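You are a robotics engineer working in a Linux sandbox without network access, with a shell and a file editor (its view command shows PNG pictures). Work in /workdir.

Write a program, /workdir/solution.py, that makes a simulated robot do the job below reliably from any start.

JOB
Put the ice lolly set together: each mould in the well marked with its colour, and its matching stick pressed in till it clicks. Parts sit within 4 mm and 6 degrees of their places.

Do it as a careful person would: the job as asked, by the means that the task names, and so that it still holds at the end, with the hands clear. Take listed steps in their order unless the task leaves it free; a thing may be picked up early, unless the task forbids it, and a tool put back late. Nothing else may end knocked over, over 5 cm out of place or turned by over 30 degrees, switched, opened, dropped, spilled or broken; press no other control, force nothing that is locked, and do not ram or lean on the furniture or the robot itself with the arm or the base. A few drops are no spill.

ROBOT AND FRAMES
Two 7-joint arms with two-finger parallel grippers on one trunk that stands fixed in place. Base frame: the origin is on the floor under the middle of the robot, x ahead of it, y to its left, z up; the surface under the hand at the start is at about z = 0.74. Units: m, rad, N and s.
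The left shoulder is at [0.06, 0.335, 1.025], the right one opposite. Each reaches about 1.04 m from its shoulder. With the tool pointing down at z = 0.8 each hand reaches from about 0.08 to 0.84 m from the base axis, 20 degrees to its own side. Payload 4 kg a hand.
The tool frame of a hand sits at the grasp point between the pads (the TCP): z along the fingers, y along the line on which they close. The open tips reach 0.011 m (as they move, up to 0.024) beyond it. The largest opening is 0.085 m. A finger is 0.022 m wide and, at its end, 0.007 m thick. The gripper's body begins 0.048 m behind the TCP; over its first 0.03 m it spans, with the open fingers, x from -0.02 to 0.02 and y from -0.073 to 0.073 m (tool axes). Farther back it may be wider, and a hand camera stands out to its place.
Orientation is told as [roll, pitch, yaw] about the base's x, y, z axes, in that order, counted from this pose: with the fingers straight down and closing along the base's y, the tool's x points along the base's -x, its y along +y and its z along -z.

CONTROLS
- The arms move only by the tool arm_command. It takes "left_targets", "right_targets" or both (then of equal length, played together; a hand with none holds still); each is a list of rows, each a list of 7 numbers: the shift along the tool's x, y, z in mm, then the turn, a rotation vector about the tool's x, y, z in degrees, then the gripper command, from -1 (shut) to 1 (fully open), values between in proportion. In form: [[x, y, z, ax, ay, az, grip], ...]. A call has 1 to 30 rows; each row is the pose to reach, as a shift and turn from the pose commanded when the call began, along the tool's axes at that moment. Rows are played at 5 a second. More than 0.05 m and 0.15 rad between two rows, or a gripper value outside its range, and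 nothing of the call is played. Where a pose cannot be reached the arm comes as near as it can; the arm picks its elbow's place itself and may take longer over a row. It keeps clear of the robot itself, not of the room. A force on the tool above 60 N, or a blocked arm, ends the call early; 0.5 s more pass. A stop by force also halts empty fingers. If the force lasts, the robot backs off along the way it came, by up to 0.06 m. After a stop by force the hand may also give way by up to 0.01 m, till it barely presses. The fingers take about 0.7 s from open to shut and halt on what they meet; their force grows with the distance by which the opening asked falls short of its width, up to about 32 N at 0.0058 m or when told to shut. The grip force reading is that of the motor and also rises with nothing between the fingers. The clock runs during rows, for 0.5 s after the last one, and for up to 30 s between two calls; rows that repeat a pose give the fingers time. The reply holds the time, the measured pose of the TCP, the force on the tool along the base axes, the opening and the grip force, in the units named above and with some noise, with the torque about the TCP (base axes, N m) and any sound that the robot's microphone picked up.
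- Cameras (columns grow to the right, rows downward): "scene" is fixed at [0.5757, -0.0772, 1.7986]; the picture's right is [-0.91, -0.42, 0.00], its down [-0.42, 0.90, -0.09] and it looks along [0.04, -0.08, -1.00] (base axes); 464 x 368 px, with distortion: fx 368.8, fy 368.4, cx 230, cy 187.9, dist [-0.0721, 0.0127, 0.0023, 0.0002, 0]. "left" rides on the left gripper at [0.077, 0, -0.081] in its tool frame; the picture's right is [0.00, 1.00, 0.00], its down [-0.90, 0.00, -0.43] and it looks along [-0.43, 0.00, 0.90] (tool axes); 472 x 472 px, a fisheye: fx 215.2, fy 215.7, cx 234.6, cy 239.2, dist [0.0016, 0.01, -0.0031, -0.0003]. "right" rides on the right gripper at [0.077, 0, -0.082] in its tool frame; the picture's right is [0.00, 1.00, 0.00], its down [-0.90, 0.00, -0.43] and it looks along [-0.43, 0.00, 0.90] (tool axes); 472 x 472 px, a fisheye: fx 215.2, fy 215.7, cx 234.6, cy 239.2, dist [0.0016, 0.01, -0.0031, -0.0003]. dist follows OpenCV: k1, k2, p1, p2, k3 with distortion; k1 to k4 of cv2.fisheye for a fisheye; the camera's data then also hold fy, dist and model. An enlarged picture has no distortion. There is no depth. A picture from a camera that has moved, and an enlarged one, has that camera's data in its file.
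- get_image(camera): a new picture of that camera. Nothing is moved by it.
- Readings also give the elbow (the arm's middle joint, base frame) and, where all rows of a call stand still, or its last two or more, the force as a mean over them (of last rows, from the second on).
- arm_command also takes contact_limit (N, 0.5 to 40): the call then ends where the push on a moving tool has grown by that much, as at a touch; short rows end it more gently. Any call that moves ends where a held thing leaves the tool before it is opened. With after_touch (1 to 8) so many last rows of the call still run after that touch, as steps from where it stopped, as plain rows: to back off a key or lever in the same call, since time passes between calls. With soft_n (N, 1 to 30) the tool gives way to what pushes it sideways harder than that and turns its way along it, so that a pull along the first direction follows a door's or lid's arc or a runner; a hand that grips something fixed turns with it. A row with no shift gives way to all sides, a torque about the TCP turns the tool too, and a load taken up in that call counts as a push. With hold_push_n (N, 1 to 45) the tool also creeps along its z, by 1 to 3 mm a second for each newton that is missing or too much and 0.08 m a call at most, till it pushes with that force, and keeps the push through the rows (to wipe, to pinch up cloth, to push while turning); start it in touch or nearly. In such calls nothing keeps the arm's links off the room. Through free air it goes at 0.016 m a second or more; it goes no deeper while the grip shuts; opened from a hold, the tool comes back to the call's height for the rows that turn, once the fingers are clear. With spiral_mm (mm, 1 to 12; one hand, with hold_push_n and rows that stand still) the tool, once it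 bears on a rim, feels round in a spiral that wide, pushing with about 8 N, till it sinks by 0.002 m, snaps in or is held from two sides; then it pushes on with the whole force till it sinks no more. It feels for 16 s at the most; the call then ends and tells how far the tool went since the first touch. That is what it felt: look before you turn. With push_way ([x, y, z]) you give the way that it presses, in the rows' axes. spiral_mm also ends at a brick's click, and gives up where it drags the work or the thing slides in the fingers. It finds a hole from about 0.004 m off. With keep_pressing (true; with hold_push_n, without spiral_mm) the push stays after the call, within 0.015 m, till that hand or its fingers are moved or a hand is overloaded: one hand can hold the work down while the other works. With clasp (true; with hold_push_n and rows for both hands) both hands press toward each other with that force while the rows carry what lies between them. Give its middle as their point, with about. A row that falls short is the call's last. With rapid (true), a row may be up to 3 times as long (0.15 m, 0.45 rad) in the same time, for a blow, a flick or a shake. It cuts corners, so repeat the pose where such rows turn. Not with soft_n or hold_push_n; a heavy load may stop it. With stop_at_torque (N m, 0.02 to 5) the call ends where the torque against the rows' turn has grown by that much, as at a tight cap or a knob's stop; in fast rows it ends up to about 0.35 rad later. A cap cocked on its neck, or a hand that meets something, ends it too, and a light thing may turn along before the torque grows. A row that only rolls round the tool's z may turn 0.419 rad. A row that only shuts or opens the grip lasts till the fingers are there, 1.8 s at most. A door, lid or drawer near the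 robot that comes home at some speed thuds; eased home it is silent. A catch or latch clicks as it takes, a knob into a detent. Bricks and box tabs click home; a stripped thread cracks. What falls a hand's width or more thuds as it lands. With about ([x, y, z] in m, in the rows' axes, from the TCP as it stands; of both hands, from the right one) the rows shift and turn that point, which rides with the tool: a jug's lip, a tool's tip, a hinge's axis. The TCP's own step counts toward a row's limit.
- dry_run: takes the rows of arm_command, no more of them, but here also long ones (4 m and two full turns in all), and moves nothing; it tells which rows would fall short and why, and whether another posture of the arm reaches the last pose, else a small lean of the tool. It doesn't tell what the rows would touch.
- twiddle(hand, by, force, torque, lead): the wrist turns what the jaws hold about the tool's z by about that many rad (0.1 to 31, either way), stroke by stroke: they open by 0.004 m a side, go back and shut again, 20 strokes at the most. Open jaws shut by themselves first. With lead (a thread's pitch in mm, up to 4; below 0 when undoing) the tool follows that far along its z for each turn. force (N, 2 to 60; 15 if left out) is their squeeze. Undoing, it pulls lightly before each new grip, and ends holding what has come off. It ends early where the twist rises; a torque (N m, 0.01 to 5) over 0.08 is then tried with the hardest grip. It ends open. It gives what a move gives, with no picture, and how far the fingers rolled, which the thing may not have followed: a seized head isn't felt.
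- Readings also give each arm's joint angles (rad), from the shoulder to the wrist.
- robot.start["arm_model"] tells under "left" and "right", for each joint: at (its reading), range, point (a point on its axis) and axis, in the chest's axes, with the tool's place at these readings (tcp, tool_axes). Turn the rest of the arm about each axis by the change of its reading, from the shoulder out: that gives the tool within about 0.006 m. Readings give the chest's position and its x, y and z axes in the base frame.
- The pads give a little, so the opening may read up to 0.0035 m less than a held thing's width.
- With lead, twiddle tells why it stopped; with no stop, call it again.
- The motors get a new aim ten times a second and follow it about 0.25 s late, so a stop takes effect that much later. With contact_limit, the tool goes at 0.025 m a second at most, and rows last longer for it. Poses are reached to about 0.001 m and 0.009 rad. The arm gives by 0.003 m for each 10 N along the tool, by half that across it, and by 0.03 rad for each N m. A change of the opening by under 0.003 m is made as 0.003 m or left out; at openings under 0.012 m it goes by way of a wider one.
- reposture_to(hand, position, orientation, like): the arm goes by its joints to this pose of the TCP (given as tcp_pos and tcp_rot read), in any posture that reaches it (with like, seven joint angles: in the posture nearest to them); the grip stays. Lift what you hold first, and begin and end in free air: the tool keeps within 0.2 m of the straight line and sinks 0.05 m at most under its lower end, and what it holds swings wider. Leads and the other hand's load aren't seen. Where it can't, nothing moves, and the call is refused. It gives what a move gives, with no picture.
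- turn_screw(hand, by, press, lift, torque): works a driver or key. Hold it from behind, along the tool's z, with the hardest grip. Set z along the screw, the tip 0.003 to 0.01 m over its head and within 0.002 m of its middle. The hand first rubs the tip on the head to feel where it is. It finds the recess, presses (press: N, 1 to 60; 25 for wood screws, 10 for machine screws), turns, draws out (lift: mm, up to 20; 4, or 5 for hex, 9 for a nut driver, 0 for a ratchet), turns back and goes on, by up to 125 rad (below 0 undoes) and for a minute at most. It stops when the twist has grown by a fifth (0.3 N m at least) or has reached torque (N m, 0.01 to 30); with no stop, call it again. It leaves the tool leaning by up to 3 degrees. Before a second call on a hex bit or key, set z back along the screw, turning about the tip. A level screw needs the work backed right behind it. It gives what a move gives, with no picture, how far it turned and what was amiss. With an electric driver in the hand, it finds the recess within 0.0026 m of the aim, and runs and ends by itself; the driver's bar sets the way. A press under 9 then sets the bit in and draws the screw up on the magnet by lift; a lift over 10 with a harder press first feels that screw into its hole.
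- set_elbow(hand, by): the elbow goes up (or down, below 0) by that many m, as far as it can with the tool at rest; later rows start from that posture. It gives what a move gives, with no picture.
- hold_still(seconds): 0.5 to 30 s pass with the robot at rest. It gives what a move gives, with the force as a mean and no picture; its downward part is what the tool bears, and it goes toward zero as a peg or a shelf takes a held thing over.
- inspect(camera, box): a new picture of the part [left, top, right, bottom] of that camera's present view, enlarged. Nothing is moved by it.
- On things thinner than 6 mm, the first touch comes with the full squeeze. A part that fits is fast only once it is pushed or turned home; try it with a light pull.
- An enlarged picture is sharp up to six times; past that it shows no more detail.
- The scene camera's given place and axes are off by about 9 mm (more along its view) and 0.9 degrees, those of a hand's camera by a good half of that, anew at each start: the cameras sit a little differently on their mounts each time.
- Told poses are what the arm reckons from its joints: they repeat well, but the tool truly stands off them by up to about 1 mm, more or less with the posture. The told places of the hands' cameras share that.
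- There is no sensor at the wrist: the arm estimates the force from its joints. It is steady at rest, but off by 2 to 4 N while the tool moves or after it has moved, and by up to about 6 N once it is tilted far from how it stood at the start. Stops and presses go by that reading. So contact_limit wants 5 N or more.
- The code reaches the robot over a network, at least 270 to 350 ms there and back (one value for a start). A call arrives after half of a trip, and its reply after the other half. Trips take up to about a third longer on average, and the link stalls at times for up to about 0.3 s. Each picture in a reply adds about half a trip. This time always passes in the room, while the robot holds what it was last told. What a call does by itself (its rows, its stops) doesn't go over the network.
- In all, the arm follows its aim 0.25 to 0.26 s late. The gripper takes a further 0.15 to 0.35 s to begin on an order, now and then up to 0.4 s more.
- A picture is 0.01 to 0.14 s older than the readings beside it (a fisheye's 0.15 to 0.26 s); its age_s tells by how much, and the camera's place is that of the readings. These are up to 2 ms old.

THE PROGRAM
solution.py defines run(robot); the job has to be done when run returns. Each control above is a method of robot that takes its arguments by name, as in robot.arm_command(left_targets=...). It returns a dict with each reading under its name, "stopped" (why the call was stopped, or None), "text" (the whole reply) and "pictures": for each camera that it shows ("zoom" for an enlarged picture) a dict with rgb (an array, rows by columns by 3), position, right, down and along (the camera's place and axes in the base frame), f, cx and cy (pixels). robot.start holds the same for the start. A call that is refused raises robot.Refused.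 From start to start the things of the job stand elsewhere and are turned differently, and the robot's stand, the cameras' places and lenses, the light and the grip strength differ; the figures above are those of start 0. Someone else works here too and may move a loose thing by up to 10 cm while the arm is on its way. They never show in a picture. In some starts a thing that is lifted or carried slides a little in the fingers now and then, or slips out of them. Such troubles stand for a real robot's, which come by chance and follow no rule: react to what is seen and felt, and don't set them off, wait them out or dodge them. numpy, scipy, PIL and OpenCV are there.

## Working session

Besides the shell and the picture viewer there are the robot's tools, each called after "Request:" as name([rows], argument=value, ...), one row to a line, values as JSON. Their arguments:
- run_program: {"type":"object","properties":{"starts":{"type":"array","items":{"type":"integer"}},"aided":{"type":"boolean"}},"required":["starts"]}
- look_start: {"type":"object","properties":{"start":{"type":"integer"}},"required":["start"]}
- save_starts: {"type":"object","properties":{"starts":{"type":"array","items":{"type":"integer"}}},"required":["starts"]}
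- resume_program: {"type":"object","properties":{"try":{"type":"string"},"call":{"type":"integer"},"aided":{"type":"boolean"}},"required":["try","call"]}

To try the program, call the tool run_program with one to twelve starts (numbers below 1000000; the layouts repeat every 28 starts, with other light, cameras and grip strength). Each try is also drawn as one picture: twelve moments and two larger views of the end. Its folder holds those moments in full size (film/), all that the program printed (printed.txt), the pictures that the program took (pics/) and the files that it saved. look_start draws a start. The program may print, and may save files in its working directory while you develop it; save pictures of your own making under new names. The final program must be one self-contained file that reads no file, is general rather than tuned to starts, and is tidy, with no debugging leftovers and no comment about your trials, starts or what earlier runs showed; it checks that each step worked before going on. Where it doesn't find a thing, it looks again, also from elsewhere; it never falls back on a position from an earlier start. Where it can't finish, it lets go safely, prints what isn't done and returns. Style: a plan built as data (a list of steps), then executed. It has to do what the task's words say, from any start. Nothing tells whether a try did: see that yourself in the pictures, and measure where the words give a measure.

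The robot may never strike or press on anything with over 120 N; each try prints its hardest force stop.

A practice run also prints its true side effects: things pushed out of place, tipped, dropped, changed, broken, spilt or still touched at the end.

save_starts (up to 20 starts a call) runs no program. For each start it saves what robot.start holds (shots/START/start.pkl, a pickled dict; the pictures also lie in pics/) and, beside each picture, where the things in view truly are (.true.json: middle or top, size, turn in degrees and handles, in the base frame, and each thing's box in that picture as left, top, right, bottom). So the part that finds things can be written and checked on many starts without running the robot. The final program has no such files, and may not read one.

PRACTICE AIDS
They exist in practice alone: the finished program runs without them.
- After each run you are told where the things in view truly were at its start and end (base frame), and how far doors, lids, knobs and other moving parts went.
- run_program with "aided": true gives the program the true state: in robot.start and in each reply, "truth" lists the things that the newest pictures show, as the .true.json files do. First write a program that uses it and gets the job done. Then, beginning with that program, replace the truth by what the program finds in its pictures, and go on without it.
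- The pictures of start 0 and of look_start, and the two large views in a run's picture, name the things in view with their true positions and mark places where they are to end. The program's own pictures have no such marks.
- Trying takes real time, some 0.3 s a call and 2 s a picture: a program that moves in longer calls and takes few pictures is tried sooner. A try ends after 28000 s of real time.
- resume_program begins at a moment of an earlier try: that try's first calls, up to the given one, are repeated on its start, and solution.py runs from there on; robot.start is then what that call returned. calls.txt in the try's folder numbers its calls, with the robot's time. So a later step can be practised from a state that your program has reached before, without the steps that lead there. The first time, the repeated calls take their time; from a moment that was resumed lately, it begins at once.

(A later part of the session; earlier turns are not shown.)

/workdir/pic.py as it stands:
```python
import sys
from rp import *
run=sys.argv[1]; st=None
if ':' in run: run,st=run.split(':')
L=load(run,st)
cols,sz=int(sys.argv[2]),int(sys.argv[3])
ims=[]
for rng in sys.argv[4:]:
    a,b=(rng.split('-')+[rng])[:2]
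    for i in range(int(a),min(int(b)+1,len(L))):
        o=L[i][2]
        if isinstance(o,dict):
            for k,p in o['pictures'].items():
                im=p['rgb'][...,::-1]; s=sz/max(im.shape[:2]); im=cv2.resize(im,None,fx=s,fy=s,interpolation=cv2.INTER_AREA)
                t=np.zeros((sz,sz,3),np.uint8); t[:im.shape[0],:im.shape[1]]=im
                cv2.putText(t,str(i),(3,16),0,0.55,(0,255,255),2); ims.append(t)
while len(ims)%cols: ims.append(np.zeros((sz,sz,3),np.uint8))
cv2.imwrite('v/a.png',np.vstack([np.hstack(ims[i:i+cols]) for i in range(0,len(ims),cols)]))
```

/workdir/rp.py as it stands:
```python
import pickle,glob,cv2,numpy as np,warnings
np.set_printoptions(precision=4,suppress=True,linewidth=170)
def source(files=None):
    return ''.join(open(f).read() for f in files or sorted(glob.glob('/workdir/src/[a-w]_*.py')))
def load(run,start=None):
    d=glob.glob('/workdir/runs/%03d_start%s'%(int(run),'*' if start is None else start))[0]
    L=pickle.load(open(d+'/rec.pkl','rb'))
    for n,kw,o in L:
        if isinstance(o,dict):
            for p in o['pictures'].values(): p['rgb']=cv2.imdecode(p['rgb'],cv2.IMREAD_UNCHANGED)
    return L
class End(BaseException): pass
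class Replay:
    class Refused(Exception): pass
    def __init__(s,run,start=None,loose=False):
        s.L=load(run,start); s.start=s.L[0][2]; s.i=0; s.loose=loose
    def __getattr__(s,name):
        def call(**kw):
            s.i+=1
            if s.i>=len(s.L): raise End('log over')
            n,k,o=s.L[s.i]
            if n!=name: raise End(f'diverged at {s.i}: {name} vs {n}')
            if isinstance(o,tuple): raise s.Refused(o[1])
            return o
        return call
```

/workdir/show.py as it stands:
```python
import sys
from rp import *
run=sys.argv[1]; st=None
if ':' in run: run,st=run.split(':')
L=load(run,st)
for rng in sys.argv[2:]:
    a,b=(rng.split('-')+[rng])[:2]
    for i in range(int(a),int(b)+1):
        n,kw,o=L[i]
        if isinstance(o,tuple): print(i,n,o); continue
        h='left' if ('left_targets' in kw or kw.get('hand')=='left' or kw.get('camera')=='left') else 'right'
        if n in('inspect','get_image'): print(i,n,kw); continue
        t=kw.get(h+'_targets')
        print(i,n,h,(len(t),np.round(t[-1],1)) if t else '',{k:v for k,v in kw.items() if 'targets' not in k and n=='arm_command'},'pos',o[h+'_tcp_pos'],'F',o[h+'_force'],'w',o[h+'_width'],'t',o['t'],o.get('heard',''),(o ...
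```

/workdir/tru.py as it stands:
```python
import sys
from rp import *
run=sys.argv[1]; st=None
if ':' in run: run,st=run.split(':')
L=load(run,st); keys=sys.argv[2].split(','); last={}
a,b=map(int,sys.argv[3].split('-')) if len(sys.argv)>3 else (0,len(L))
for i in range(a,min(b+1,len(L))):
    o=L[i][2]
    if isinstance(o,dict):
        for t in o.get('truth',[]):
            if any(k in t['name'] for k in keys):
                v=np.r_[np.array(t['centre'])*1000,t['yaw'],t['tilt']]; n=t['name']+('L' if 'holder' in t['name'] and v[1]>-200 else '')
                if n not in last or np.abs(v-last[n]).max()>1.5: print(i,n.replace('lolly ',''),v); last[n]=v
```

```bash
cd /workdir && ls runs runs/*022* 2>/dev/null | head -60; python3 show.py 22:540375 286-450 | cut -c1-230 | head -190
```

```text
runs:
003_start0
004_start0
005_start0
006_start0
007_start0
008_start0
009_start0
010_start0
010_start15
011_start0
012_start0
012_start3
013_start3
014_start1
014_start11
014_start2
014_start4
014_start5
014_start7
015_start4
016_start10
016_start12
016_start13
016_start14
016_start15
016_start16
016_start4
016_start6
016_start8
016_start9
017_start110088
017_start137445
017_start164802
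017_start192159
017_start219516
017_start246873
017_start274230
017_start28017
017_start301587
017_start55374
017_start8
017_start82731
018_start210559
018_start290619
018_start455258
018_start459802
018_start471541
018_start56003
018_start660710
018_start685036
018_start857246
018_start863531
018_start975421
018_start97963
019_start56003
020_start140426
020_start189082
020_start192261
020_start232318
286 arm_command right (1, array([ 0.,  0.,  0.,  0.,  0.,  0., -1.])) {} pos [0.7507, 0.1702, 0.769] F [0.3, -0.5, 1.1] w 0.0279 t 630.8  
287 arm_command right (5, array([ 32. ,  -0.8, -38.4,   0. ,   0. ,   0. ,  -1. ])) {'contact_limit': 15} pos [0.7509, 0.1706, 0.8189] F [0.1, -0.6, 1.0] w 0.0279 t 634.1  
288 inspect {'camera': 'right', 'box': [124, 118, 336, 330]}
289 arm_command right (6, array([ 50.6,  -1.3, -61. ,   0.1,   0. ,   0.1,  -1. ])) {} pos [0.7506, 0.1708, 0.8982] F [0.6, 1.0, 1.0] w 0.0279 t 636.7  
290 arm_command right (25, array([ -47.9,  347.6, -123.8,  -30.2,  -38. , -105.1,   -1. ])) {} pos [0.7709, -0.1956, 0.9581] F [-1.1, 1.5, 0.0] w 0.0279 t 642.5  
291 arm_command right (8, array([-88.2, -48.3,  40.4,   0.7, -10.9, -31.8,  -1. ])) {} pos [0.7773, -0.303, 0.9747] F [-0.5, 0.9, 1.1] w 0.0279 t 644.9  
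292 arm_command right (1, array([0., 0., 0., 0., 0., 0., 0.])) {} pos [0.7774, -0.3029, 0.9746] F [-0.4, 0.9, 1.3] w 0.0429 t 646.6  
293 arm_command right (1, array([ 0.,  0.,  0.,  0.,  0.,  0., -1.])) {} pos [0.7774, -0.3029, 0.9746] F [-0.4, 0.9, 1.3] w 0.0 t 648.7  
294 arm_command right (25, array([ 49.1, -63.1,  18.2,  46.6,  20.7, 104.2,  -1. ])) {} pos [0.7394, -0.3537, 0.9224] F [-0.3, -0.1, 0.4] w 0.0 t 654.6  
295 arm_command right (9, array([ 28. , -18.2, -31.3,  19.8,   2.1,  32.9,  -1. ])) {} pos [0.7466, -0.3139, 0.9449] F [-0.7, -0.9, 1.0] w 0.0 t 657.2  
296 arm_command right (3, array([ 0.4,  0.4,  0.4,  0. ,  0.2, -0.2, -1. ])) {} pos [0.7472, -0.3148, 0.9447] F [-0.5, -0.1, 1.1] w 0.0 t 658.6  
297 get_image {'camera': 'right'}
298 arm_command right (25, array([   7.4,  -31.3,    4.3,   -9.9,  -10.9, -116.7,   -1. ])) {} pos [0.7553, -0.2831, 0.9413] F [0.5, 0.4, 1.1] w 0.0 t 665.0  
299 arm_command right (5, array([  3.1,   4.5,  -2.4,   0.4,  -1.7, -19.3,  -1. ])) {} pos [0.7574, -0.278, 0.9431] F [-0.6, -1.8, -0.5] w 0.0 t 666.8  
300 arm_command right (3, array([-0.1,  0.2, -0.1,  0.4, -0.2,  0. , -1. ])) {} pos [0.7583, -0.2778, 0.9438] F [-0.1, -0.8, 1.2] w 0.0 t 668.2  
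301 get_image {'camera': 'right'}
302 arm_command right (25, array([ -7.5, -28.1,  19.4,   7.9,  13.8, 116.4,  -1. ])) {} pos [0.7473, -0.3072, 0.9281] F [0.9, -0.6, 1.7] w 0.0 t 674.7  
303 arm_command right (25, array([ -3.8,  31.4,  -6.2,  12.6,  -7.2, 116.3,  -1. ])) {} pos [0.7534, -0.3384, 0.9361] F [-0.8, -1.4, -0.5] w 0.0 t 680.5  
304 arm_command right (9, array([10.1, -6.8, -8.2,  0.3, -4.5, 38.6, -1. ])) {} pos [0.7569, -0.3506, 0.9433] F [-0.2, 1.5, -0.5] w 0.0 t 683.2  
305 arm_command right (3, array([-0.4, -0.4,  0.2,  0.1,  0.1, -0.1, -1. ])) {} pos [0.7576, -0.35, 0.9429] F [-0.2, 0.7, 0.0] w 0.0 t 684.6  
306 get_image {'camera': 'right'}
307 arm_command right (1, array([0. , 0. , 0. , 0. , 0. , 0. , 0.6])) {} pos [0.7576, -0.3501, 0.9431] F [-0.3, 0.7, 0.1] w 0.0684 t 691.6  
308 arm_command right (24, array([-69.2,  57. , -52.5,  25.2,  48.4, -94.9,   0.6])) {} pos [0.7499, -0.2769, 1.0166] F [-1.4, 0.2, 0.6] w 0.0684 t 697.3  
309 reposture_to right  {} pos [0.7504, -0.2773, 1.0168] F [-0.8, -0.2, 0.9] w 0.0684 t 699.3  
310 reposture_to right  {} pos [0.7508, -0.2775, 1.0162] F [-0.1, 0.3, 2.0] w 0.0684 t 701.0  
311 arm_command right (6, array([-58.5,   3.2,  54.3,   0.1,   0.3,   0.2,   0.6])) {} pos [0.7512, -0.2765, 0.9367] F [0.7, 0.4, 0.1] w 0.0684 t 703.0  
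312 get_image {'camera': 'right'}
313 arm_command right (11, array([ 41.3,  10.9, -14.5,   6.5, -36.1, -18.1,   0.6])) {} pos [0.7559, -0.2974, 0.9755] F [-1.1, -0.4, 2.2] w 0.0684 t 706.8  
314 arm_command right (3, array([ 0. ,  0.4, -0.8, -0.1,  0.1,  0.2,  0.6])) {} pos [0.7557, -0.2973, 0.9768] F [-0.9, 0.1, 1.5] w 0.0684 t 708.2  
315 get_image {'camera': 'right'}
316 arm_command right (25, array([ 23.8,  47.1,   9. ,  22.4, -28.5, 108.7,   0.6])) {} pos [0.7606, -0.3514, 0.9724] F [1.6, -0.6, 1.1] w 0.0684 t 714.5  
317 arm_command right (2, array([ 1. , -3.9, -2.2,  0.6, -0.9,  3.6,  0.6])) {} pos [0.7622, -0.3552, 0.9738] F [2.2, -0.1, 0.9] w 0.0684 t 715.7  
318 arm_command right (3, array([ 0.1, -0.2, -0.1, -0.2, -0.2,  0. ,  0.6])) {} pos [0.7621, -0.3549, 0.9737] F [2.2, -0.1, 0.9] w 0.0684 t 717.2  
319 get_image {'camera': 'right'}
320 arm_command right (25, array([  -0.9,   35.8,   32.5,  -14. ,   19.6, -115.7,    0.6])) {} pos [0.7503, -0.3159, 0.9477] F [0.1, -1.9, 0.0] w 0.0684 t 723.5  
321 arm_command right (25, array([   5.6,  -31.8,  -29.2,  -23.4,  -11.9, -114.9,    0.6])) {} pos [0.7569, -0.2906, 0.9831] F [0.5, -0.7, 0.5] w 0.0684 t 729.3  
322 arm_command right (10, array([  3.4,  16.3, -29.4,  -0.6,  -9. , -42.7,   0.6])) {} pos [0.7624, -0.2782, 1.0142] F [0.3, -0.1, -1.3] w 0.0684 t 732.2  
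323 reposture_to right  {} pos [0.7623, -0.2777, 1.0142] F [-0.1, 0.1, 1.5] w 0.0684 t 734.5  
324 arm_command right (4, array([23. , -0. , 33.2,  0.1,  0.1, -0.2,  0.6])) {} pos [0.7616, -0.2773, 0.9735] F [0.7, -0.9, 2.0] w 0.0684 t 736.1  
325 get_image {'camera': 'right'}
326 arm_command right (4, array([ 26.1,  -7.3,  25.6,  -5. , -11.6,  -1. ,   0.6])) {} pos [0.7517, -0.2772, 0.9375] F [0.2, 0.4, 1.2] w 0.0684 t 742.6  
327 arm_command right (3, array([-0.2, -0.5, -0.1,  0. ,  0.1, -0.2,  0.6])) {} pos [0.7509, -0.2782, 0.9375] F [0.5, 0.8, 1.3] w 0.0684 t 744.1  
328 get_image {'camera': 'right'}
329 inspect {'camera': 'right', 'box': [158, 143, 304, 289]}
330 arm_command right (25, array([-76. , -40.9, -16.5,  33.6,  28.9, 106.5,   0.6])) {} pos [0.7538, -0.3389, 1.0019] F [0.6, -1.3, 2.2] w 0.0684 t 751.2  
331 arm_command right (3, array([  5.3,  -0.5, -14.1,   4.1,   2. ,   7.4,   0.6])) {} pos [0.7557, -0.3351, 1.0161] F [0.6, -0.9, 0.2] w 0.0684 t 752.7  
332 arm_command right (4, array([-8.3,  0.4, 38.7,  0.2, -0.1, -0. ,  0.6])) {} pos [0.755, -0.336, 0.9767] F [-1.0, -2.9, 2.2] w 0.0684 t 754.3  
333 get_image {'camera': 'right'}
334 arm_command right (25, array([  24.8,  -47.7,    9.7,  -22.5,  -28.3, -108.1,    0.6])) {} pos [0.7616, -0.2815, 0.9725] F [-0.3, -1.0, 1.5] w 0.0684 t 760.7  
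335 arm_command right (2, array([ 1.2,  2.7, -2.5, -0.4, -1.1, -4.1,  0.6])) {} pos [0.7614, -0.2779, 0.9743] F [-0.1, -0.5, 0.0] w 0.0684 t 761.9  
336 arm_command right (3, array([-0.3,  0.5,  0.5,  0.4, -0.1, -0.2,  0.6])) {} pos [0.7625, -0.2782, 0.9735] F [-1.2, -0.2, 1.1] w 0.0684 t 763.4  
337 get_image {'camera': 'right'}
338 arm_command right (11, array([-13.1, -39.1,   8.6, -25.7,   0.2, -37. ,   0.6])) {} pos [0.745, -0.3173, 0.9741] F [-0.3, 1.0, 2.8] w 0.0684 t 767.0  
339 arm_command right (3, array([-0.8,  0.5,  0.5,  0. ,  0. , -0.1,  0.6])) {} pos [0.7465, -0.3164, 0.9739] F [0.2, 0.8, 0.4] w 0.0684 t 768.4  
340 get_image {'camera': 'right'}
341 arm_command right (25, array([  93.1, -194.8,  -77.1,   24.9,   -5.1,  115.2,    0.6])) {} pos [0.6259, -0.5108, 0.9861] F [0.5, -0.5, 0.0] w 0.0684 t 777.7  
342 arm_command right (25, array([-165.8,  -60.5,  -55. ,    1.4,  -15.9,  116.8,    0.6])) {} pos [0.4742, -0.6106, 1.0216] F [0.5, -0.9, 1.0] w 0.0684 t 783.6  
343 arm_command right (25, array([-40.7, 119.7, -54.8,  -6.4, -10.2, 117.9,   0.6])) {} pos [0.3462, -0.6225, 1.0711] F [0.3, -1.3, -0.9] w 0.0684 t 789.4  
344 arm_command right (5, array([ 15.5,   2.5, -10.2,  -1.8,  -1. ,  19.3,   0.6])) {} pos [0.3293, -0.62, 1.0795] F [-0.6, -0.7, -0.2] w 0.0684 t 791.2  
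345 reposture_to right  {} pos [0.33, -0.6199, 1.0806] F [-1.1, -0.5, 0.5] w 0.0684 t 792.7  
346 reposture_to right  {} pos [0.3296, -0.6203, 1.0795] F [1.2, 0.0, 0.2] w 0.0684 t 794.4  
347 arm_command right (3, array([-0.3,  0.4, -0.5, -0. , -0.1,  0.2,  0.6])) {} pos [0.3303, -0.6195, 1.0804] F [0.0, 0.4, 1.0] w 0.0684 t 795.8  
348 arm_command left (1, array([0. , 0. , 0. , 0. , 0. , 0. , 0.6])) {} pos [0.3302, 0.6201, 1.0801] F [-0.2, -1.6, 0.7] w 0.0693 t 797.4  
349 arm_command left (25, array([-279.5, -192. ,  134.2,  -39.7,   16. ,  108.5,    0.6])) {} pos [0.6653, 0.5216, 0.9755] F [1.4, -1.4, 1.5] w 0.0693 t 803.4  
350 arm_command left (25, array([-565.5,  205. , -328.1,  -77.9,    4.4,   74.2,    0.6])) {} pos [0.788, -0.151, 0.93] F [0.0, -1.3, 0.6] w 0.0693 t 809.3  
351 arm_command left (5, array([ 15.6, 123.6,  -1.9, -11.8,   7.3,   9.3,   0.6])) {} pos [0.7371, -0.2635, 0.9468] F [-0.3, -1.3, 1.3] w 0.0693 t 811.1  
352 reposture_to left  {} pos [0.7386, -0.2632, 0.9467] F [-0.6, -1.2, 0.0] w 0.0693 t 813.6  
353 reposture_to left  {} pos [0.7377, -0.2637, 0.9472] F [0.9, -1.1, 0.2] w 0.0693 t 815.7  
354 arm_command left (4, array([-37.8,   2. ,  13.9,  -0.1,  -0. ,   0. ,   0.6])) {} pos [0.7378, -0.2636, 0.9062] F [-1.1, -0.7, 0.5] w 0.0693 t 817.3  
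355 get_image {'camera': 'left'}
356 inspect {'camera': 'left', 'box': [168, 180, 290, 302]}
357 arm_command left (4, array([ 37.1,  -2.5, -13.3,   0.1,  -0. ,   0.1,   0.6])) {} pos [0.7381, -0.2636, 0.9464] F [-0.2, -0.6, -0.7] w 0.0693 t 820.3  
358 arm_command left (25, array([-160.6, -541. , -437.4,   77.2,  -10.1,  -72.5,    0.6])) {} pos [0.7407, 0.4503, 0.9723] F [2.6, -2.0, 0.8] w 0.0693 t 826.1  
359 arm_command left (25, array([ 123.6, -385.2, -166.5,   43. ,   -1.3, -108.7,    0.6])) {} pos [0.3532, 0.629, 1.064] F [0.1, -1.5, 0.4] w 0.0693 t 831.9  
360 arm_command left (4, array([ 23.5,  -5.4, -17.1,   5.1,  -3.8, -13. ,   0.6])) {} pos [0.3301, 0.6201, 1.0797] F [1.2, 0.5, 0.5] w 0.0693 t 833.5  
361 reposture_to left  {} pos [0.3295, 0.6193, 1.0805] F [1.3, -1.3, 1.5] w 0.0693 t 835.7  
362 reposture_to left  {} pos [0.3304, 0.6202, 1.0802] F [0.2, -0.5, 1.6] w 0.0693 t 837.6  
363 reposture_to left  {} pos [0.3303, 0.6202, 1.0805] F [-0.7, -0.6, 1.4] w 0.0693 t 839.4  
364 arm_command left (3, array([ 0.4, -0.1,  0.5, -0. ,  0.2, -0.2,  0.6])) {} pos [0.3299, 0.6199, 1.0797] F [-0.3, -0.8, 0.1] w 0.0693 t 840.8  
365 arm_command right (25, array([-252.4,  225.4,   71.9,    5.6,    3.4, -116.9,    0.6])) {} pos [0.644, -0.4812, 1.0346] F [-1.9, -0.4, -0.6] w 0.0684 t 846.8  
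366 arm_command right (13, array([-170. , -134.7,   47.5,    5.1,    0.8,  -57.8,    0.6])) {} pos [0.7555, -0.2984, 0.9767] F [0.2, -0.9, 1.0] w 0.0684 t 850.2  
367 arm_command right (3, array([-0.2, -0.3,  0.1,  0.1, -0.1,  0.2,  0.6])) {} pos [0.7555, -0.2984, 0.9765] F [-0.4, -0.2, 1.8] w 0.0684 t 851.6  
368 get_image {'camera': 'right'}
369 arm_command right (25, array([ 24.2,  46.9,   9. ,  22.5, -28.4, 108.4,   0.6])) {} pos [0.7611, -0.3513, 0.9729] F [-1.9, 1.3, 1.0] w 0.0684 t 858.0  
370 arm_command right (2, array([ 1.8, -3.7, -2.4,  0.2, -0.6,  4.3,  0.6])) {} pos [0.7618, -0.3556, 0.9737] F [-0.3, -2.9, 2.2] w 0.0684 t 859.2  
371 arm_command right (3, array([-0.2, -0.3, -0.3, -0.3, -0.2, -0.2,  0.6])) {} pos [0.7619, -0.3557, 0.9735] F [-0.7, -1.5, 0.4] w 0.0684 t 860.6  
372 get_image {'camera': 'right'}
373 arm_command right (25, array([   3. ,   45.1,   29.4,  -15.8,   18.7, -115. ,    0.6])) {} pos [0.7402, -0.3143, 0.9483] F [0.0, 1.0, 0.0] w 0.0684 t 867.0  
374 arm_command right (25, array([   8.8,  -30.9,  -27.4,  -24.5,  -11.3, -114.5,    0.6])) {} pos [0.7511, -0.2914, 0.9817] F [-1.0, -1.4, -0.1] w 0.0684 t 872.8  
375 arm_command right (10, array([  3.4,  21.7, -29.4,  -1.5,  -9.5, -42.7,   0.6])) {} pos [0.7616, -0.2779, 1.0139] F [-1.3, 0.6, -0.4] w 0.0684 t 875.6  
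376 arm_command right (4, array([22.3,  0.3, 33. , -0. ,  0.1, -0.2,  0.6])) {} pos [0.7621, -0.2785, 0.9746] F [0.2, 0.5, 2.4] w 0.0684 t 877.3  
377 get_image {'camera': 'right'}
378 arm_command right (9, array([ 16.1,  -6.9, -25.5,  -5.1, -35.6,   0.4,   0.6])) {} pos [0.7375, -0.263, 0.9865] F [-0.3, -0.1, 2.3] w 0.0684 t 884.7  
379 arm_command right (6, array([74.6, -5.3, 28.2, -0.1, -0.3, -0. ,  0.6])) {} pos [0.7377, -0.2645, 0.9063] F [-0.3, -0.5, 1.9] w 0.0684 t 886.7  
380 get_image {'camera': 'right'}
381 inspect {'camera': 'right', 'box': [152, 130, 308, 287]}
382 arm_command right (6, array([-75.5,   4.5, -26.7,   0.1,  -0.1,   0. ,   0.6])) {} pos [0.7384, -0.2646, 0.9872] F [0.0, 0.7, 0.6] w 0.0684 t 890.2  
383 arm_command right (25, array([ 26.9, -66.5,  44.1,  52.6,  12.2, 102.5,   0.6])) {} pos [0.7202, -0.3347, 0.9431] F [-0.1, 0.5, 2.1] w 0.0684 t 896.0  
384 arm_command right (11, array([ 45.6,  -5. , -39.8,  22.9,  -0.4,  42.4,   0.6])) {} pos [0.7556, -0.2977, 0.9768] F [-0.6, -1.0, 0.3] w 0.0684 t 899.0  
385 arm_command right (3, array([-0.2,  0.4,  0.4, -0. ,  0. ,  0.2,  0.6])) {} pos [0.7555, -0.2976, 0.9763] F [-0.6, -1.1, 0.3] w 0.0684 t 900.4  
386 get_image {'camera': 'right'}
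387 arm_command right (25, array([  -1.7,  -15.9,    4.9,  -21.8,   -1.4, -114.6,    0.6])) {} pos [0.7605, -0.2836, 0.9712] F [0.2, 1.0, -0.2] w 0.0684 t 906.9  
388 arm_command right (10, array([  4.5,   2.8,  -3.8,  -2.2,  -5.7, -43. ,   0.6])) {} pos [0.7625, -0.2772, 0.9736] F [-0.8, -1.4, -1.5] w 0.0684 t 909.7  
389 arm_command right (3, array([-0.2, -0.8, -0.2, -0.1, -0. , -0. ,  0.6])) {} pos [0.7617, -0.278, 0.9739] F [-1.0, -1.0, 0.4] w 0.0684 t 911.1  
390 get_image {'camera': 'right'}
391 arm_command right (11, array([-13.4, -38.7,   9.3, -25.6,  -0. , -37.2,   0.6])) {} pos [0.7456, -0.3172, 0.974] F [0.0, -1.4, 1.6] w 0.0684 t 914.8  
392 reposture_to right  {} pos [0.7456, -0.3166, 0.9743] F [-0.6, -1.1, 1.9] w 0.0684 t 916.8  
393 reposture_to right  {} pos [0.746, -0.3169, 0.9746] F [0.1, 1.0, 1.4] w 0.0684 t 918.6  
394 arm_command right (3, array([ 0.5,  0.1,  0.5,  0. ,  0.1, -0.1,  0.6])) {} pos [0.746, -0.3168, 0.9729] F [0.3, 0.4, 2.2] w 0.0684 t 920.0  
395 get_image {'camera': 'right'}
396 arm_command right (25, array([  82.2, -193.1,  -82.6,   22.1,   -5.1,  116.4,    0.6])) {} pos [0.6308, -0.5102, 0.9958] F [0.2, -0.6, 1.3] w 0.0684 t 929.2  
397 arm_command right (25, array([-162.8,  -56.4,  -59.7,    0.3,  -15. ,  117.1,    0.6])) {} pos [0.4818, -0.6081, 1.0291] F [-0.6, 1.8, 1.4] w 0.0684 t 935.0  
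398 arm_command right (25, array([-39. , 124.3, -54.8,  -8.4,  -8.5, 116.9,   0.6])) {} pos [0.3473, -0.6239, 1.0718] F [1.1, -0.6, 0.9] w 0.0684 t 940.9  
399 arm_command right (5, array([16.4,  4.1, -9.8, -1.8, -0.4, 19.8,  0.6])) {} pos [0.3299, -0.6198, 1.08] F [-0.7, -1.9, 1.1] w 0.0684 t 942.7  
400 reposture_to right  {} pos [0.3298, -0.6198, 1.0804] F [-0.3, -1.0, -0.4] w 0.0684 t 944.8  
401 reposture_to right  {} pos [0.3295, -0.6202, 1.0803] F [0.7, 0.1, 0.0] w 0.0684 t 946.9  
402 arm_command right (3, array([-0.4,  0.3,  0.3, -0.3, -0. ,  0. ,  0.6])) {} pos [0.3307, -0.6198, 1.0795] F [-0.1, -0.2, 0.6] w 0.0684 t 948.4  
403 arm_command left (1, array([ 0. ,  0. ,  0. ,  0. ,  0. ,  0. , -0.5])) {} pos [0.3298, 0.6198, 1.0796] F [0.3, -1.2, -0.5] w 0.0231 t 950.0  
404 arm_command left (25, array([-268.4, -218.9,  134. ,  -32.2,    8.8,  111.9,   -0.5])) {} pos [0.6623, 0.494, 0.9714] F [0.5, -1.6, 1.9] w 0.0231 t 956.0  
405 arm_command left (25, array([-588.7,  216.5, -273.4,  -75.1,    8.8,   81.1,   -0.5])) {} pos [0.7734, -0.1801, 0.9696] F [-0.9, -0.3, -0.8] w 0.0231 t 962.0  
406 arm_command left (4, array([11.3, 92.3,  6.6, -7.5,  6.5,  8.5, -0.5])) {} pos [0.7355, -0.2654, 0.9797] F [0.4, -1.9, -1.1] w 0.0231 t 963.8  
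407 reposture_to left  {} pos [0.7355, -0.2648, 0.9789] F [-0.7, -1.9, 1.0] w 0.0231 t 966.0  
408 reposture_to left  {} pos [0.7355, -0.2647, 0.9795] F [-0.3, -2.5, 0.7] w 0.0231 t 968.0  
409 arm_command left (4, array([-37.7,   2.5,  13.9,   0.1,   0. ,  -0.3,  -0.5])) {} pos [0.7358, -0.2649, 0.939] F [-0.1, -2.4, 0.5] w 0.0231 t 969.7  
410 get_image {'camera': 'left'}
411 inspect {'camera': 'left', 'box': [177, 210, 283, 316]}
412 arm_command left (25, array([-155.2, -543.2, -439. ,   78.9,  -13.8,  -71.4,   -0.5])) {} pos [0.7361, 0.4503, 0.9727] F [0.8, -3.7, 1.1] w 0.0231 t 976.9  
413 arm_command left (25, array([ 133.5, -384.2, -171.5,   41.5,   -4.5, -110. ,   -0.5])) {} pos [0.354, 0.6292, 1.1002] F [-0.2, -0.4, -0.3] w 0.0231 t 982.7  
414 arm_command left (4, array([ 24.6,  -5.2, -20.6,   4.8,  -4.6, -12.6,  -0.5])) {} pos [0.3298, 0.6201, 1.1204] F [1.5, -2.1, -0.4] w 0.0231 t 984.3  
415 reposture_to left  {} pos [0.3302, 0.6198, 1.1202] F [0.2, -0.1, 0.4] w 0.0231 t 986.5  
416 reposture_to left  {} pos [0.3298, 0.6201, 1.1202] F [0.4, -1.9, 0.3] w 0.0231 t 988.4  
417 reposture_to left  {} pos [0.33, 0.6202, 1.1194] F [0.7, -1.3, 0.4] w 0.0231 t 990.3  
418 arm_command left (4, array([ 4. , -0.2, 39.2, -0. , -0.1, -0.1, -0.5])) {} pos [0.3299, 0.6202, 1.0807] F [0.0, 0.7, 1.2] w 0.0231 t 991.9  
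419 arm_command right (25, array([-250.7,  224.5,   72.8,    5.5,    3.6, -116.7,    0.6])) {} pos [0.6424, -0.4802, 1.0334] F [-1.1, -0.5, -0.7] w 0.0684 t 997.8  
420 arm_command right (13, array([-168.4, -136.3,   47.6,    4.9,    0.8,  -57.7,    0.6])) {} pos [0.7551, -0.2986, 0.9753] F [0.2, -1.7, 0.9] w 0.0684 t 1001.2  
421 arm_command right (3, array([ 0.3, -0.6, -1. ,  0.1,  0.2,  0.1,  0.6])) {} pos [0.7549, -0.2989, 0.9769] F [-0.3, -1.3, -0.3] w 0.0684 t 1002.6  
422 get_image {'camera': 'right'}
423 arm_command right (25, array([ 24.5,  46.2,   9.4,  22.4, -28.2, 108.2,   0.6])) {} pos [0.7616, -0.3511, 0.9727] F [-1.4, -1.2, 2.7] w 0.0684 t 1009.0  
424 arm_command right (2, array([ 2.3, -3.3, -2.7,  0.3, -1. ,  4.4,  0.6])) {} pos [0.7616, -0.3556, 0.9739] F [0.5, -0.8, 1.9] w 0.0684 t 1010.2  
425 arm_command right (3, array([-0.1, -0.3,  0.1, -0.3, -0.1, -0. ,  0.6])) {} pos [0.7617, -0.3557, 0.9739] F [0.5, -0.8, 1.9] w 0.0684 t 1011.6  
426 get_image {'camera': 'right'}
427 arm_command right (25, array([   2.4,   46.3,   29.5,  -15.7,   18.4, -115.3,    0.6])) {} pos [0.7403, -0.3128, 0.9482] F [0.1, -0.7, 0.0] w 0.0684 t 1018.2  
428 arm_command right (25, array([   9. ,  -29.8,  -27.6,  -24.3,  -11.3, -114.4,    0.6])) {} pos [0.7497, -0.2912, 0.9819] F [0.2, 0.3, 1.0] w 0.0684 t 1024.0  
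429 arm_command right (10, array([  3.6,  22.7, -28.7,  -1.7,  -9.9, -42.6,   0.6])) {} pos [0.7625, -0.2781, 1.0136] F [-1.8, -0.3, 0.3] w 0.0684 t 1026.9  
430 arm_command right (4, array([22.9, -0.4, 32.4,  0.2,  0.1, -0.4,  0.6])) {} pos [0.7617, -0.2778, 0.9745] F [-1.4, -0.8, 1.8] w 0.0684 t 1028.5  
431 get_image {'camera': 'right'}
432 arm_command right (25, array([ 14.7,   0.1,  16.4, -10.7,  -2.7, 116.2,   0.6])) {} pos [0.7597, -0.2754, 0.953] F [0.2, 0.2, 1.3] w 0.0684 t 1039.5  
433 arm_command right (14, array([-13. ,  -9. ,   7.9,   0.3,   3.6,  62.6,   0.6])) {} pos [0.7517, -0.2773, 0.9376] F [1.3, 0.3, 1.3] w 0.0684 t 1043.1  
434 arm_command right (3, array([-0.2,  0.1, -0.1,  0.1, -0.2, -0.1,  0.6])) {} pos [0.7517, -0.2775, 0.9376] F [1.3, 0.3, 1.3] w 0.0684 t 1044.5  
435 get_image {'camera': 'right'}
436 inspect {'camera': 'right', 'box': [185, 185, 282, 281]}
437 arm_command right (5, array([-22.6,   1.7,  50.4,   0. ,   0.8,  -0.1,   0.6])) {} pos [0.7674, -0.2903, 0.8855] F [-0.5, 0.4, 1.3] w 0.0684 t 1047.5  
438 inspect {'camera': 'right', 'box': [172, 170, 290, 288]}
439 arm_command right (3, array([ 1.7, -0.3,  9.6, -0. ,  0.3,  0.4,  0.6])) {} pos [0.7741, -0.2956, 0.8803] F [-0.2, -0.7, 1.6] w 0.0684 t 1049.5  
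440 arm_command right (4, array([-0.6, -0.3, 34.9,  0.1, -0.3, -0.1,  0.6])) {'contact_limit': 7} pos [0.7937, -0.3106, 0.8564] F [-1.7, 0.1, 2.3] w 0.0684 t 1052.1  
441 arm_command right (1, array([ 0.,  0.,  0.,  0.,  0.,  0., -1.])) {} pos [0.7936, -0.3105, 0.8568] F [-1.8, 0.1, 2.3] w 0.0581 t 1054.0  
442 arm_command right (5, array([ 36.3,  -2.6, -34.3,   0. ,   0. ,   0. ,  -1. ])) {'contact_limit': 15} pos [0.7941, -0.3102, 0.9065] F [-0.5, 0.3, -0.4] w 0.0581 t 1057.2  
443 inspect {'camera': 'right', 'box': [158, 201, 302, 345]}
444 arm_command right (9, array([-69.3,  -0.5, -70.3,   0.9,  -6.2, -39. ,  -1. ])) {} pos [0.7197, -0.2451, 0.9037] F [-1.0, -1.1, 1.3] w 0.0581 t 1060.7  
445 arm_command right (1, array([0. , 0. , 0. , 0. , 0. , 0. , 0.7])) {} pos [0.7199, -0.2454, 0.9042] F [-1.2, -1.4, 1.8] w 0.0737 t 1062.1  
446 arm_command right (1, array([ 0.,  0.,  0.,  0.,  0.,  0., -1.])) {} pos [0.7199, -0.2454, 0.904] F [-1.2, -1.3, 1.7] w 0.0 t 1064.0  
447 arm_command right (4, array([ 21.2,  14.9, -30.4,   0.1,   0. ,  -0. ,  -1. ])) {} pos [0.7195, -0.245, 0.9443] F [-0.5, 0.6, 0.8] w 0.0 t 1065.7  
448 arm_command right (15, array([ -5.9, -33.8, -21.3,  -3.1, -32.2,  60.3,  -1. ])) {} pos [0.71, -0.2056, 0.9434] F [0.1, 0.1, 1.5] w 0.0 t 1069.5  
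449 arm_command right (3, array([ 0.3,  0.3, -1.1, -0.2, -0.1,  0.4, -1. ])) {} pos [0.7096, -0.2057, 0.9452] F [-0.7, 0.1, 0.5] w 0.0 t 1070.9  
450 get_image {'camera': 'right'}
```

```bash
cd /workdir && grep -n "" runs/022_start540375/log.txt | awk -F: '$1>0' | grep -n -A45 "HOOK drop" | sed -n 1,90p | cut -c1-220; python3 pic.py 22:540375 3 400 297-329; python3 tru.py 22:540375 "purple lolly stick,purple lolly mould" 297-330 | head
```

```text
88:88:[291] HOOK drop purple stick [ 0.7773 -0.303   0.9747]
89-89:[293] >>>> seat stick purple: the purple stick slipped out of the fingers
90-90:[306] stand seen 2.69 agree 0.87 bare 0.00 d [ 0.  -0.7 -0.2] r [-0.   0.   0.1] 3
91-91:[306] in mould purple stick seen 0.48 agree 0.34 bare 0.28 d [-1.6 -0.5 14.9] r [ 0.4 -2.   2.3]
92-92:[306] MOVE purple stick False right 58/-130 table [ 0.59 -0.14] 9.4332 684.6000
93-93:[312] doubt purple stick seen 0.17 agree 0.61 bare 0.16 d [ 0.5 -0.5  0.2] r [-0.1 -0.2 -0.5] [ 0.80114395 -0.31630624  0.8485509 ] 0.2067
94-94:[312] >>>> seat stick purple: the purple stick is not where it was
95-95:[325] stand seen 2.65 agree 0.95 bare 0.00 d [0.2 0.1 0.3] r [-0.  0. -0.] 3
96-96:[325] in mould purple stick seen 0.57 agree 0.36 bare 0.29 d [-2.5 -0.9 16.5] r [ 0.3 -2.7  3.8]
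97-97:[325] MOVE purple stick False right 58/130 table [0.53 0.07] 9.5846 736.1000
98-98:[328] doubt purple stick seen 0.22 agree 0.35 bare 0.25 d [-0.  -0.2 -0.3] r [ 0.2 -0.2 -0.8] [ 0.80094257 -0.31663499  0.84883323] 0.1937
99-99:[329] measure purple stick seen 0.22 agree 0.34 bare 0.31 d [0.3 0.4 0.2] r [-0.7 -1.3 -0.4]
100-100:[329] >>>> seat stick purple: the purple stick is not to be seen where it was
101-101:[340] stand seen 2.60 agree 0.94 bare 0.00 d [-0.1  0.3  0.4] r [-0.   0.  -0.1] 3
102-102:[340] MOVE purple stick False left 58/-106 table [0.53 0.07] 11.0850 768.4000
103-103:[355] doubt purple stick seen 0.23 agree 0.48 bare 0.19 d [-0.9  0.2 -0.1] r [ 0.1 -0.2  0.2] [ 0.80094257 -0.31663499  0.84883323] 0.2081
104-104:[356] measure purple stick seen 0.22 agree 0.48 bare 0.18 d [-1.8  0.5 -0.3] r [-0.8 -0.9 -0.1]
105-105:[356] >>>> seat stick purple: the purple stick is not to be seen where it was
106-106:[360] glide left True 51 [ 0.82 -0.15  1.08  0.03 -0.29 -0.03  0.3 ]
107-107:[377] stand seen 2.64 agree 0.97 bare 0.00 d [ 0.1 -0.2 -0.6] r [-0.   0.   0.1] 3
108-108:[377] in mould purple stick seen 0.57 agree 0.39 bare 0.28 d [-2.2 -0.8 16.5] r [ 0.6 -2.5  3.2]
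109-109:[377] MOVE purple stick False right 58/106 table [ 0.47 -0.17] 11.2258 877.3000
110-110:[380] doubt purple stick seen 0.24 agree 0.19 bare 0.45 d [2.7 5.2 0.3] r [0.1 0.3 6.1] [ 0.80087202 -0.31655318  0.84862682] 0.1837
111-111:[381] measure purple stick seen 0.25 agree 0.16 bare 0.50 d [-13.1   5.9   0.9] r [ 0.4 -1.2 -7.9]
112-112:[381] >>>> seat stick purple: the purple stick is not to be seen where it was
113-113:[395] stand seen 2.54 agree 0.96 bare 0.00 d [-0.2  0.   0.7] r [-0.   0.  -0.1] 3
114-114:[395] MOVE purple stick False left 12/-106 table [0.53 0.07] 12.6225 920.0000
115-115:[410] doubt purple stick seen 0.13 agree 0.32 bare 0.29 d [ 0.1  2.4 -0.1] r [ 0.1  0.7 -4.7] [ 0.80087202 -0.31655318  0.84862682] 0.2342
116-116:[411] measure purple stick seen 0.13 agree 0.28 bare 0.28 d [-1.7  0.  -0. ] r [-0.1 -0.7  0.2]
117-117:[411] >>>> seat stick purple: the purple stick is not to be seen where it was
118-118:[414] glide left True 51 [ 0.83 -0.14  1.1   0.02 -0.27 -0.02  0.26]
119-119:[431] stand seen 2.64 agree 0.96 bare 0.00 d [ 0.1 -0.1 -0.6] r [-0.  -0.   0.1] 3
120-120:[431] in mould purple stick seen 0.57 agree 0.37 bare 0.27 d [-2.4 -1.  16.6] r [ 0.7 -2.5  3.4]
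121-121:[431] MOVE purple stick False right 58/-130 table [ 0.5  -0.05] 12.8721 1028.5000
122-122:[435] doubt purple stick seen 0.17 agree 0.63 bare 0.15 d [ 0.6 -0.7  0.2] r [-0.2 -0.3 -0.6] [ 0.80098457 -0.31646265  0.84872504] 0.2061
123-123:[436] measure purple stick seen 0.17 agree 0.61 bare 0.16 d [-0.3 -0.5  0.3] r [-0.7 -0.6 -0.2]
124-124:[438] measure purple stick seen 0.18 agree 0.61 bare 0.15 d [0.4 0.1 0.4] r [0.2 0.  0. ]
125-125:[441] grip 0.0581 0.0576 [0.0009 0.0048] None
126-126:[443] in hand purple stick seen 0.14 agree 0.49 bare 0.16 d [-0.6 -1.3 -0. ] r [-0.1  0.  -0.2]
127-127:[443] MOVE purple stick True right 58/-130 table [ 0.5  -0.05] 12.8721 1057.2000
128-128:[443] travel 1 9 [0.90631789 0.90631789 0.89812352 0.81812275]
129:129:[444] HOOK drop purple stick [ 0.7197 -0.2451  0.9037]
130-130:[446] >>>> seat stick purple: the purple stick slipped out of the fingers
131-131:[460] stand seen 2.44 agree 0.86 bare 0.12 d [-55.7  -2.5   0.3] r [ 0.  -0.   9.8] 3
132-132:[469] stand seen 1.05 agree 0.89 bare 0.01 d [-0.5  0.5 -0.4] r [ 0.  -0.  -0.1] 3
133-133:[480] stand seen 1.38 agree 0.96 bare 0.01 d [ 0.4 -0.8 -0.8] r [-0.   0.   0.1] 3
134-134:[538] stand seen 2.82 agree 0.96 bare 0.01 d [-0.6  0.1  0.4] r [0.  0.  0.1] 4
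135-135:[547] stand seen 1.04 agree 0.94 bare 0.01 d [-0.5  0.7  0.5] r [-0.   0.  -0.2] 3
136-136:[612] stand seen 2.43 agree 0.97 bare 0.01 d [ 0.6 -0.5 -0.5] r [-0.   0.   0.1] 4
137-137:[621] stand seen 1.03 agree 0.94 bare 0.01 d [-0.5  0.7  0.3] r [-0.   0.  -0.1] 3
138-138:[621] >>>> seat stick purple: the purple mould is not in its well
139-139:[621] MOVE blue stick False right 28/122 table [ 0.41 -0.23] 7.1208 1559.7000
140-140:[629] measure blue stick seen 0.32 agree 0.97 bare 0.00 d [-0.2  1.1  0.6] r [-0.1  0.   0.1]
141-141:[631] measure blue stick seen 0.27 agree 0.98 bare 0.00 d [ 0.1 -0.   0.5] r [-0.6 -0.6 -0. ]
142-142:[634] grip 0.0279 0.0280 [0.0009 0.0048] None
143-143:[636] in hand blue stick seen 0.13 agree 0.83 bare 0.00 d [-0.7 -0.   0.3] r [-0.1  0.3 -1.1]
144-144:[636] MOVE blue stick True right 28/122 table [ 0.41 -0.23] 7.1208 1592.8000
145-145:[636] travel 1 9 [0.81981168 0.8998107  0.89997802 0.81998354]
146-146:[644] in hand blue stick seen 0.12 agree 0.89 bare 0.00 d [-2.3 -1.9 -0.1] r [ 0.1 -0.1 -0.5]
147-147:[646] lower 0.2 [-1.4, -0.2, 2.3] True False
148-148:[650] measure blue stick seen 0.31 agree 0.98 bare 0.00 d [ 0.7  0.1 -0.1] r [-0.1 -0.4 -0.7]
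149-149:[650] MOVE blue stick False left 28/-58 seat [ 0.664 -0.311] 1.5852 1623.9000
150-150:[663] measure blue stick seen 0.31 agree 0.92 bare 0.00 d [-0.6 -0.4  0.4] r [0.5 0.4 0. ]
151-151:[665] measure blue stick seen 0.30 agree 0.94 bare 0.00 d [0.3 0.1 0.1] r [ 0.1 -0.1  0.1]
152-152:[668] grip 0.0279 0.0280 [0.0006 0.0065] None
153-153:[670] in hand blue stick seen 0.30 agree 0.92 bare 0.01 d [ 0.2 -1.  -0.6] r [-0.3  0.   1.1]
154-154:[670] MOVE blue stick True left 28/-58 seat [ 0.664 -0.311] 1.5852 1676.9000
155-155:[670] travel 1 9 [0.81831808 0.89831233 0.96949757 0.96949757]
156-156:[678] in hand blue stick seen 0.30 agree 0.93 bare 0.00 d [-0.7 -0.4 -0.3] r [-0.5  0.2 -0. ]
157-157:[679] measure stand seen 0.76 agree 0.92 bare 0.02 d [ 2.5  0.7 -1.1] r [ 0.  -0.   0.2]
158-158:[680] measure blue mould seen 0.13 agree 0.99 bare 0.00 d [ 0.  -0.6  0.1] r [-0.  -0.1  0. ]
159-159:[682] in hand blue stick seen 0.30 agree 0.93 bare 0.00 d [ 0.1  0.2 -0.3] r [-0.1  0.   0. ]
160-160:[683] measure blue mould seen 0.14 agree 1.00 bare 0.00 d [0.1 0.1 0. ] r [-0.  -0.  -0.1]
161-161:[687] lower 0.6 [-1.1, 2.0, 1.4] False True
162-162:[691] measure blue stick seen 0.16 agree 0.82 bare 0.00 d [ 0.6 -1.   0.5] r [ 0.  -0.3 -0.2]
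163-163:[691] MOVE green stick False right 28/-106 table [ 0.41 -0.35] 4.1333 1716.4000
164-164:[702] measure green stick seen 0.30 agree 0.99 bare 0.00 d [1.1 0.5 0.1] r [ 0.4  0.3 -1.8]
165-165:[704] measure green stick seen 0.31 agree 0.98 bare 0.00 d [0.2 0.1 0.2] r [-0.  -0.1 -0. ]
166-166:[707] grip 0.0279 0.0280 [0.0008 0.0082] None
167-167:[709] in hand green stick seen 0.29 agree 0.95 bare 0.00 d [ 0.6 -0.   0. ] r [-0.3  0.1  1.6]
168-168:[709] MOVE green stick True right 28/-106 table [ 0.41 -0.35] 4.1333 1759.2000
169-169:[709] travel 1 9 [0.82048481 0.90049405 0.90030123 0.82029551]
170-170:[714] in hand green stick seen 0.29 agree 0.95 bare 0.00 d [ 0.2 -0.6  0.4] r [-0.   0.1  0. ]
171-171:[716] lower 0.3 [-1.6, 0.9, 1.2] True False
172-172:[720] measure green stick seen 0.29 agree 0.99 bare 0.00 d [-0.7  0.  -0.1] r [-0.2  0.1  0.1]
173-173:[720] MOVE green stick False left 28/-50 seat [ 0.592 -0.317] 0.3106 1777.6000
174-174:[729] measure green stick seen 0.30 agree 0.91 bare 0.00 d [ 0.2  0.  -0.6] r [ 0.3 -0.3 -0.1]
--
194:194:[776] HOOK drop yellow stick [ 0.7258 -0.3863  1.0129]
195-195:[778] >>>> seat stick yellow: the yellow stick slipped out of the fingers
297 purple mould [ 802. -313.  786.   -4.    0.]
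297 purple stick [ 802. -315.  835.   49.    4.]
```

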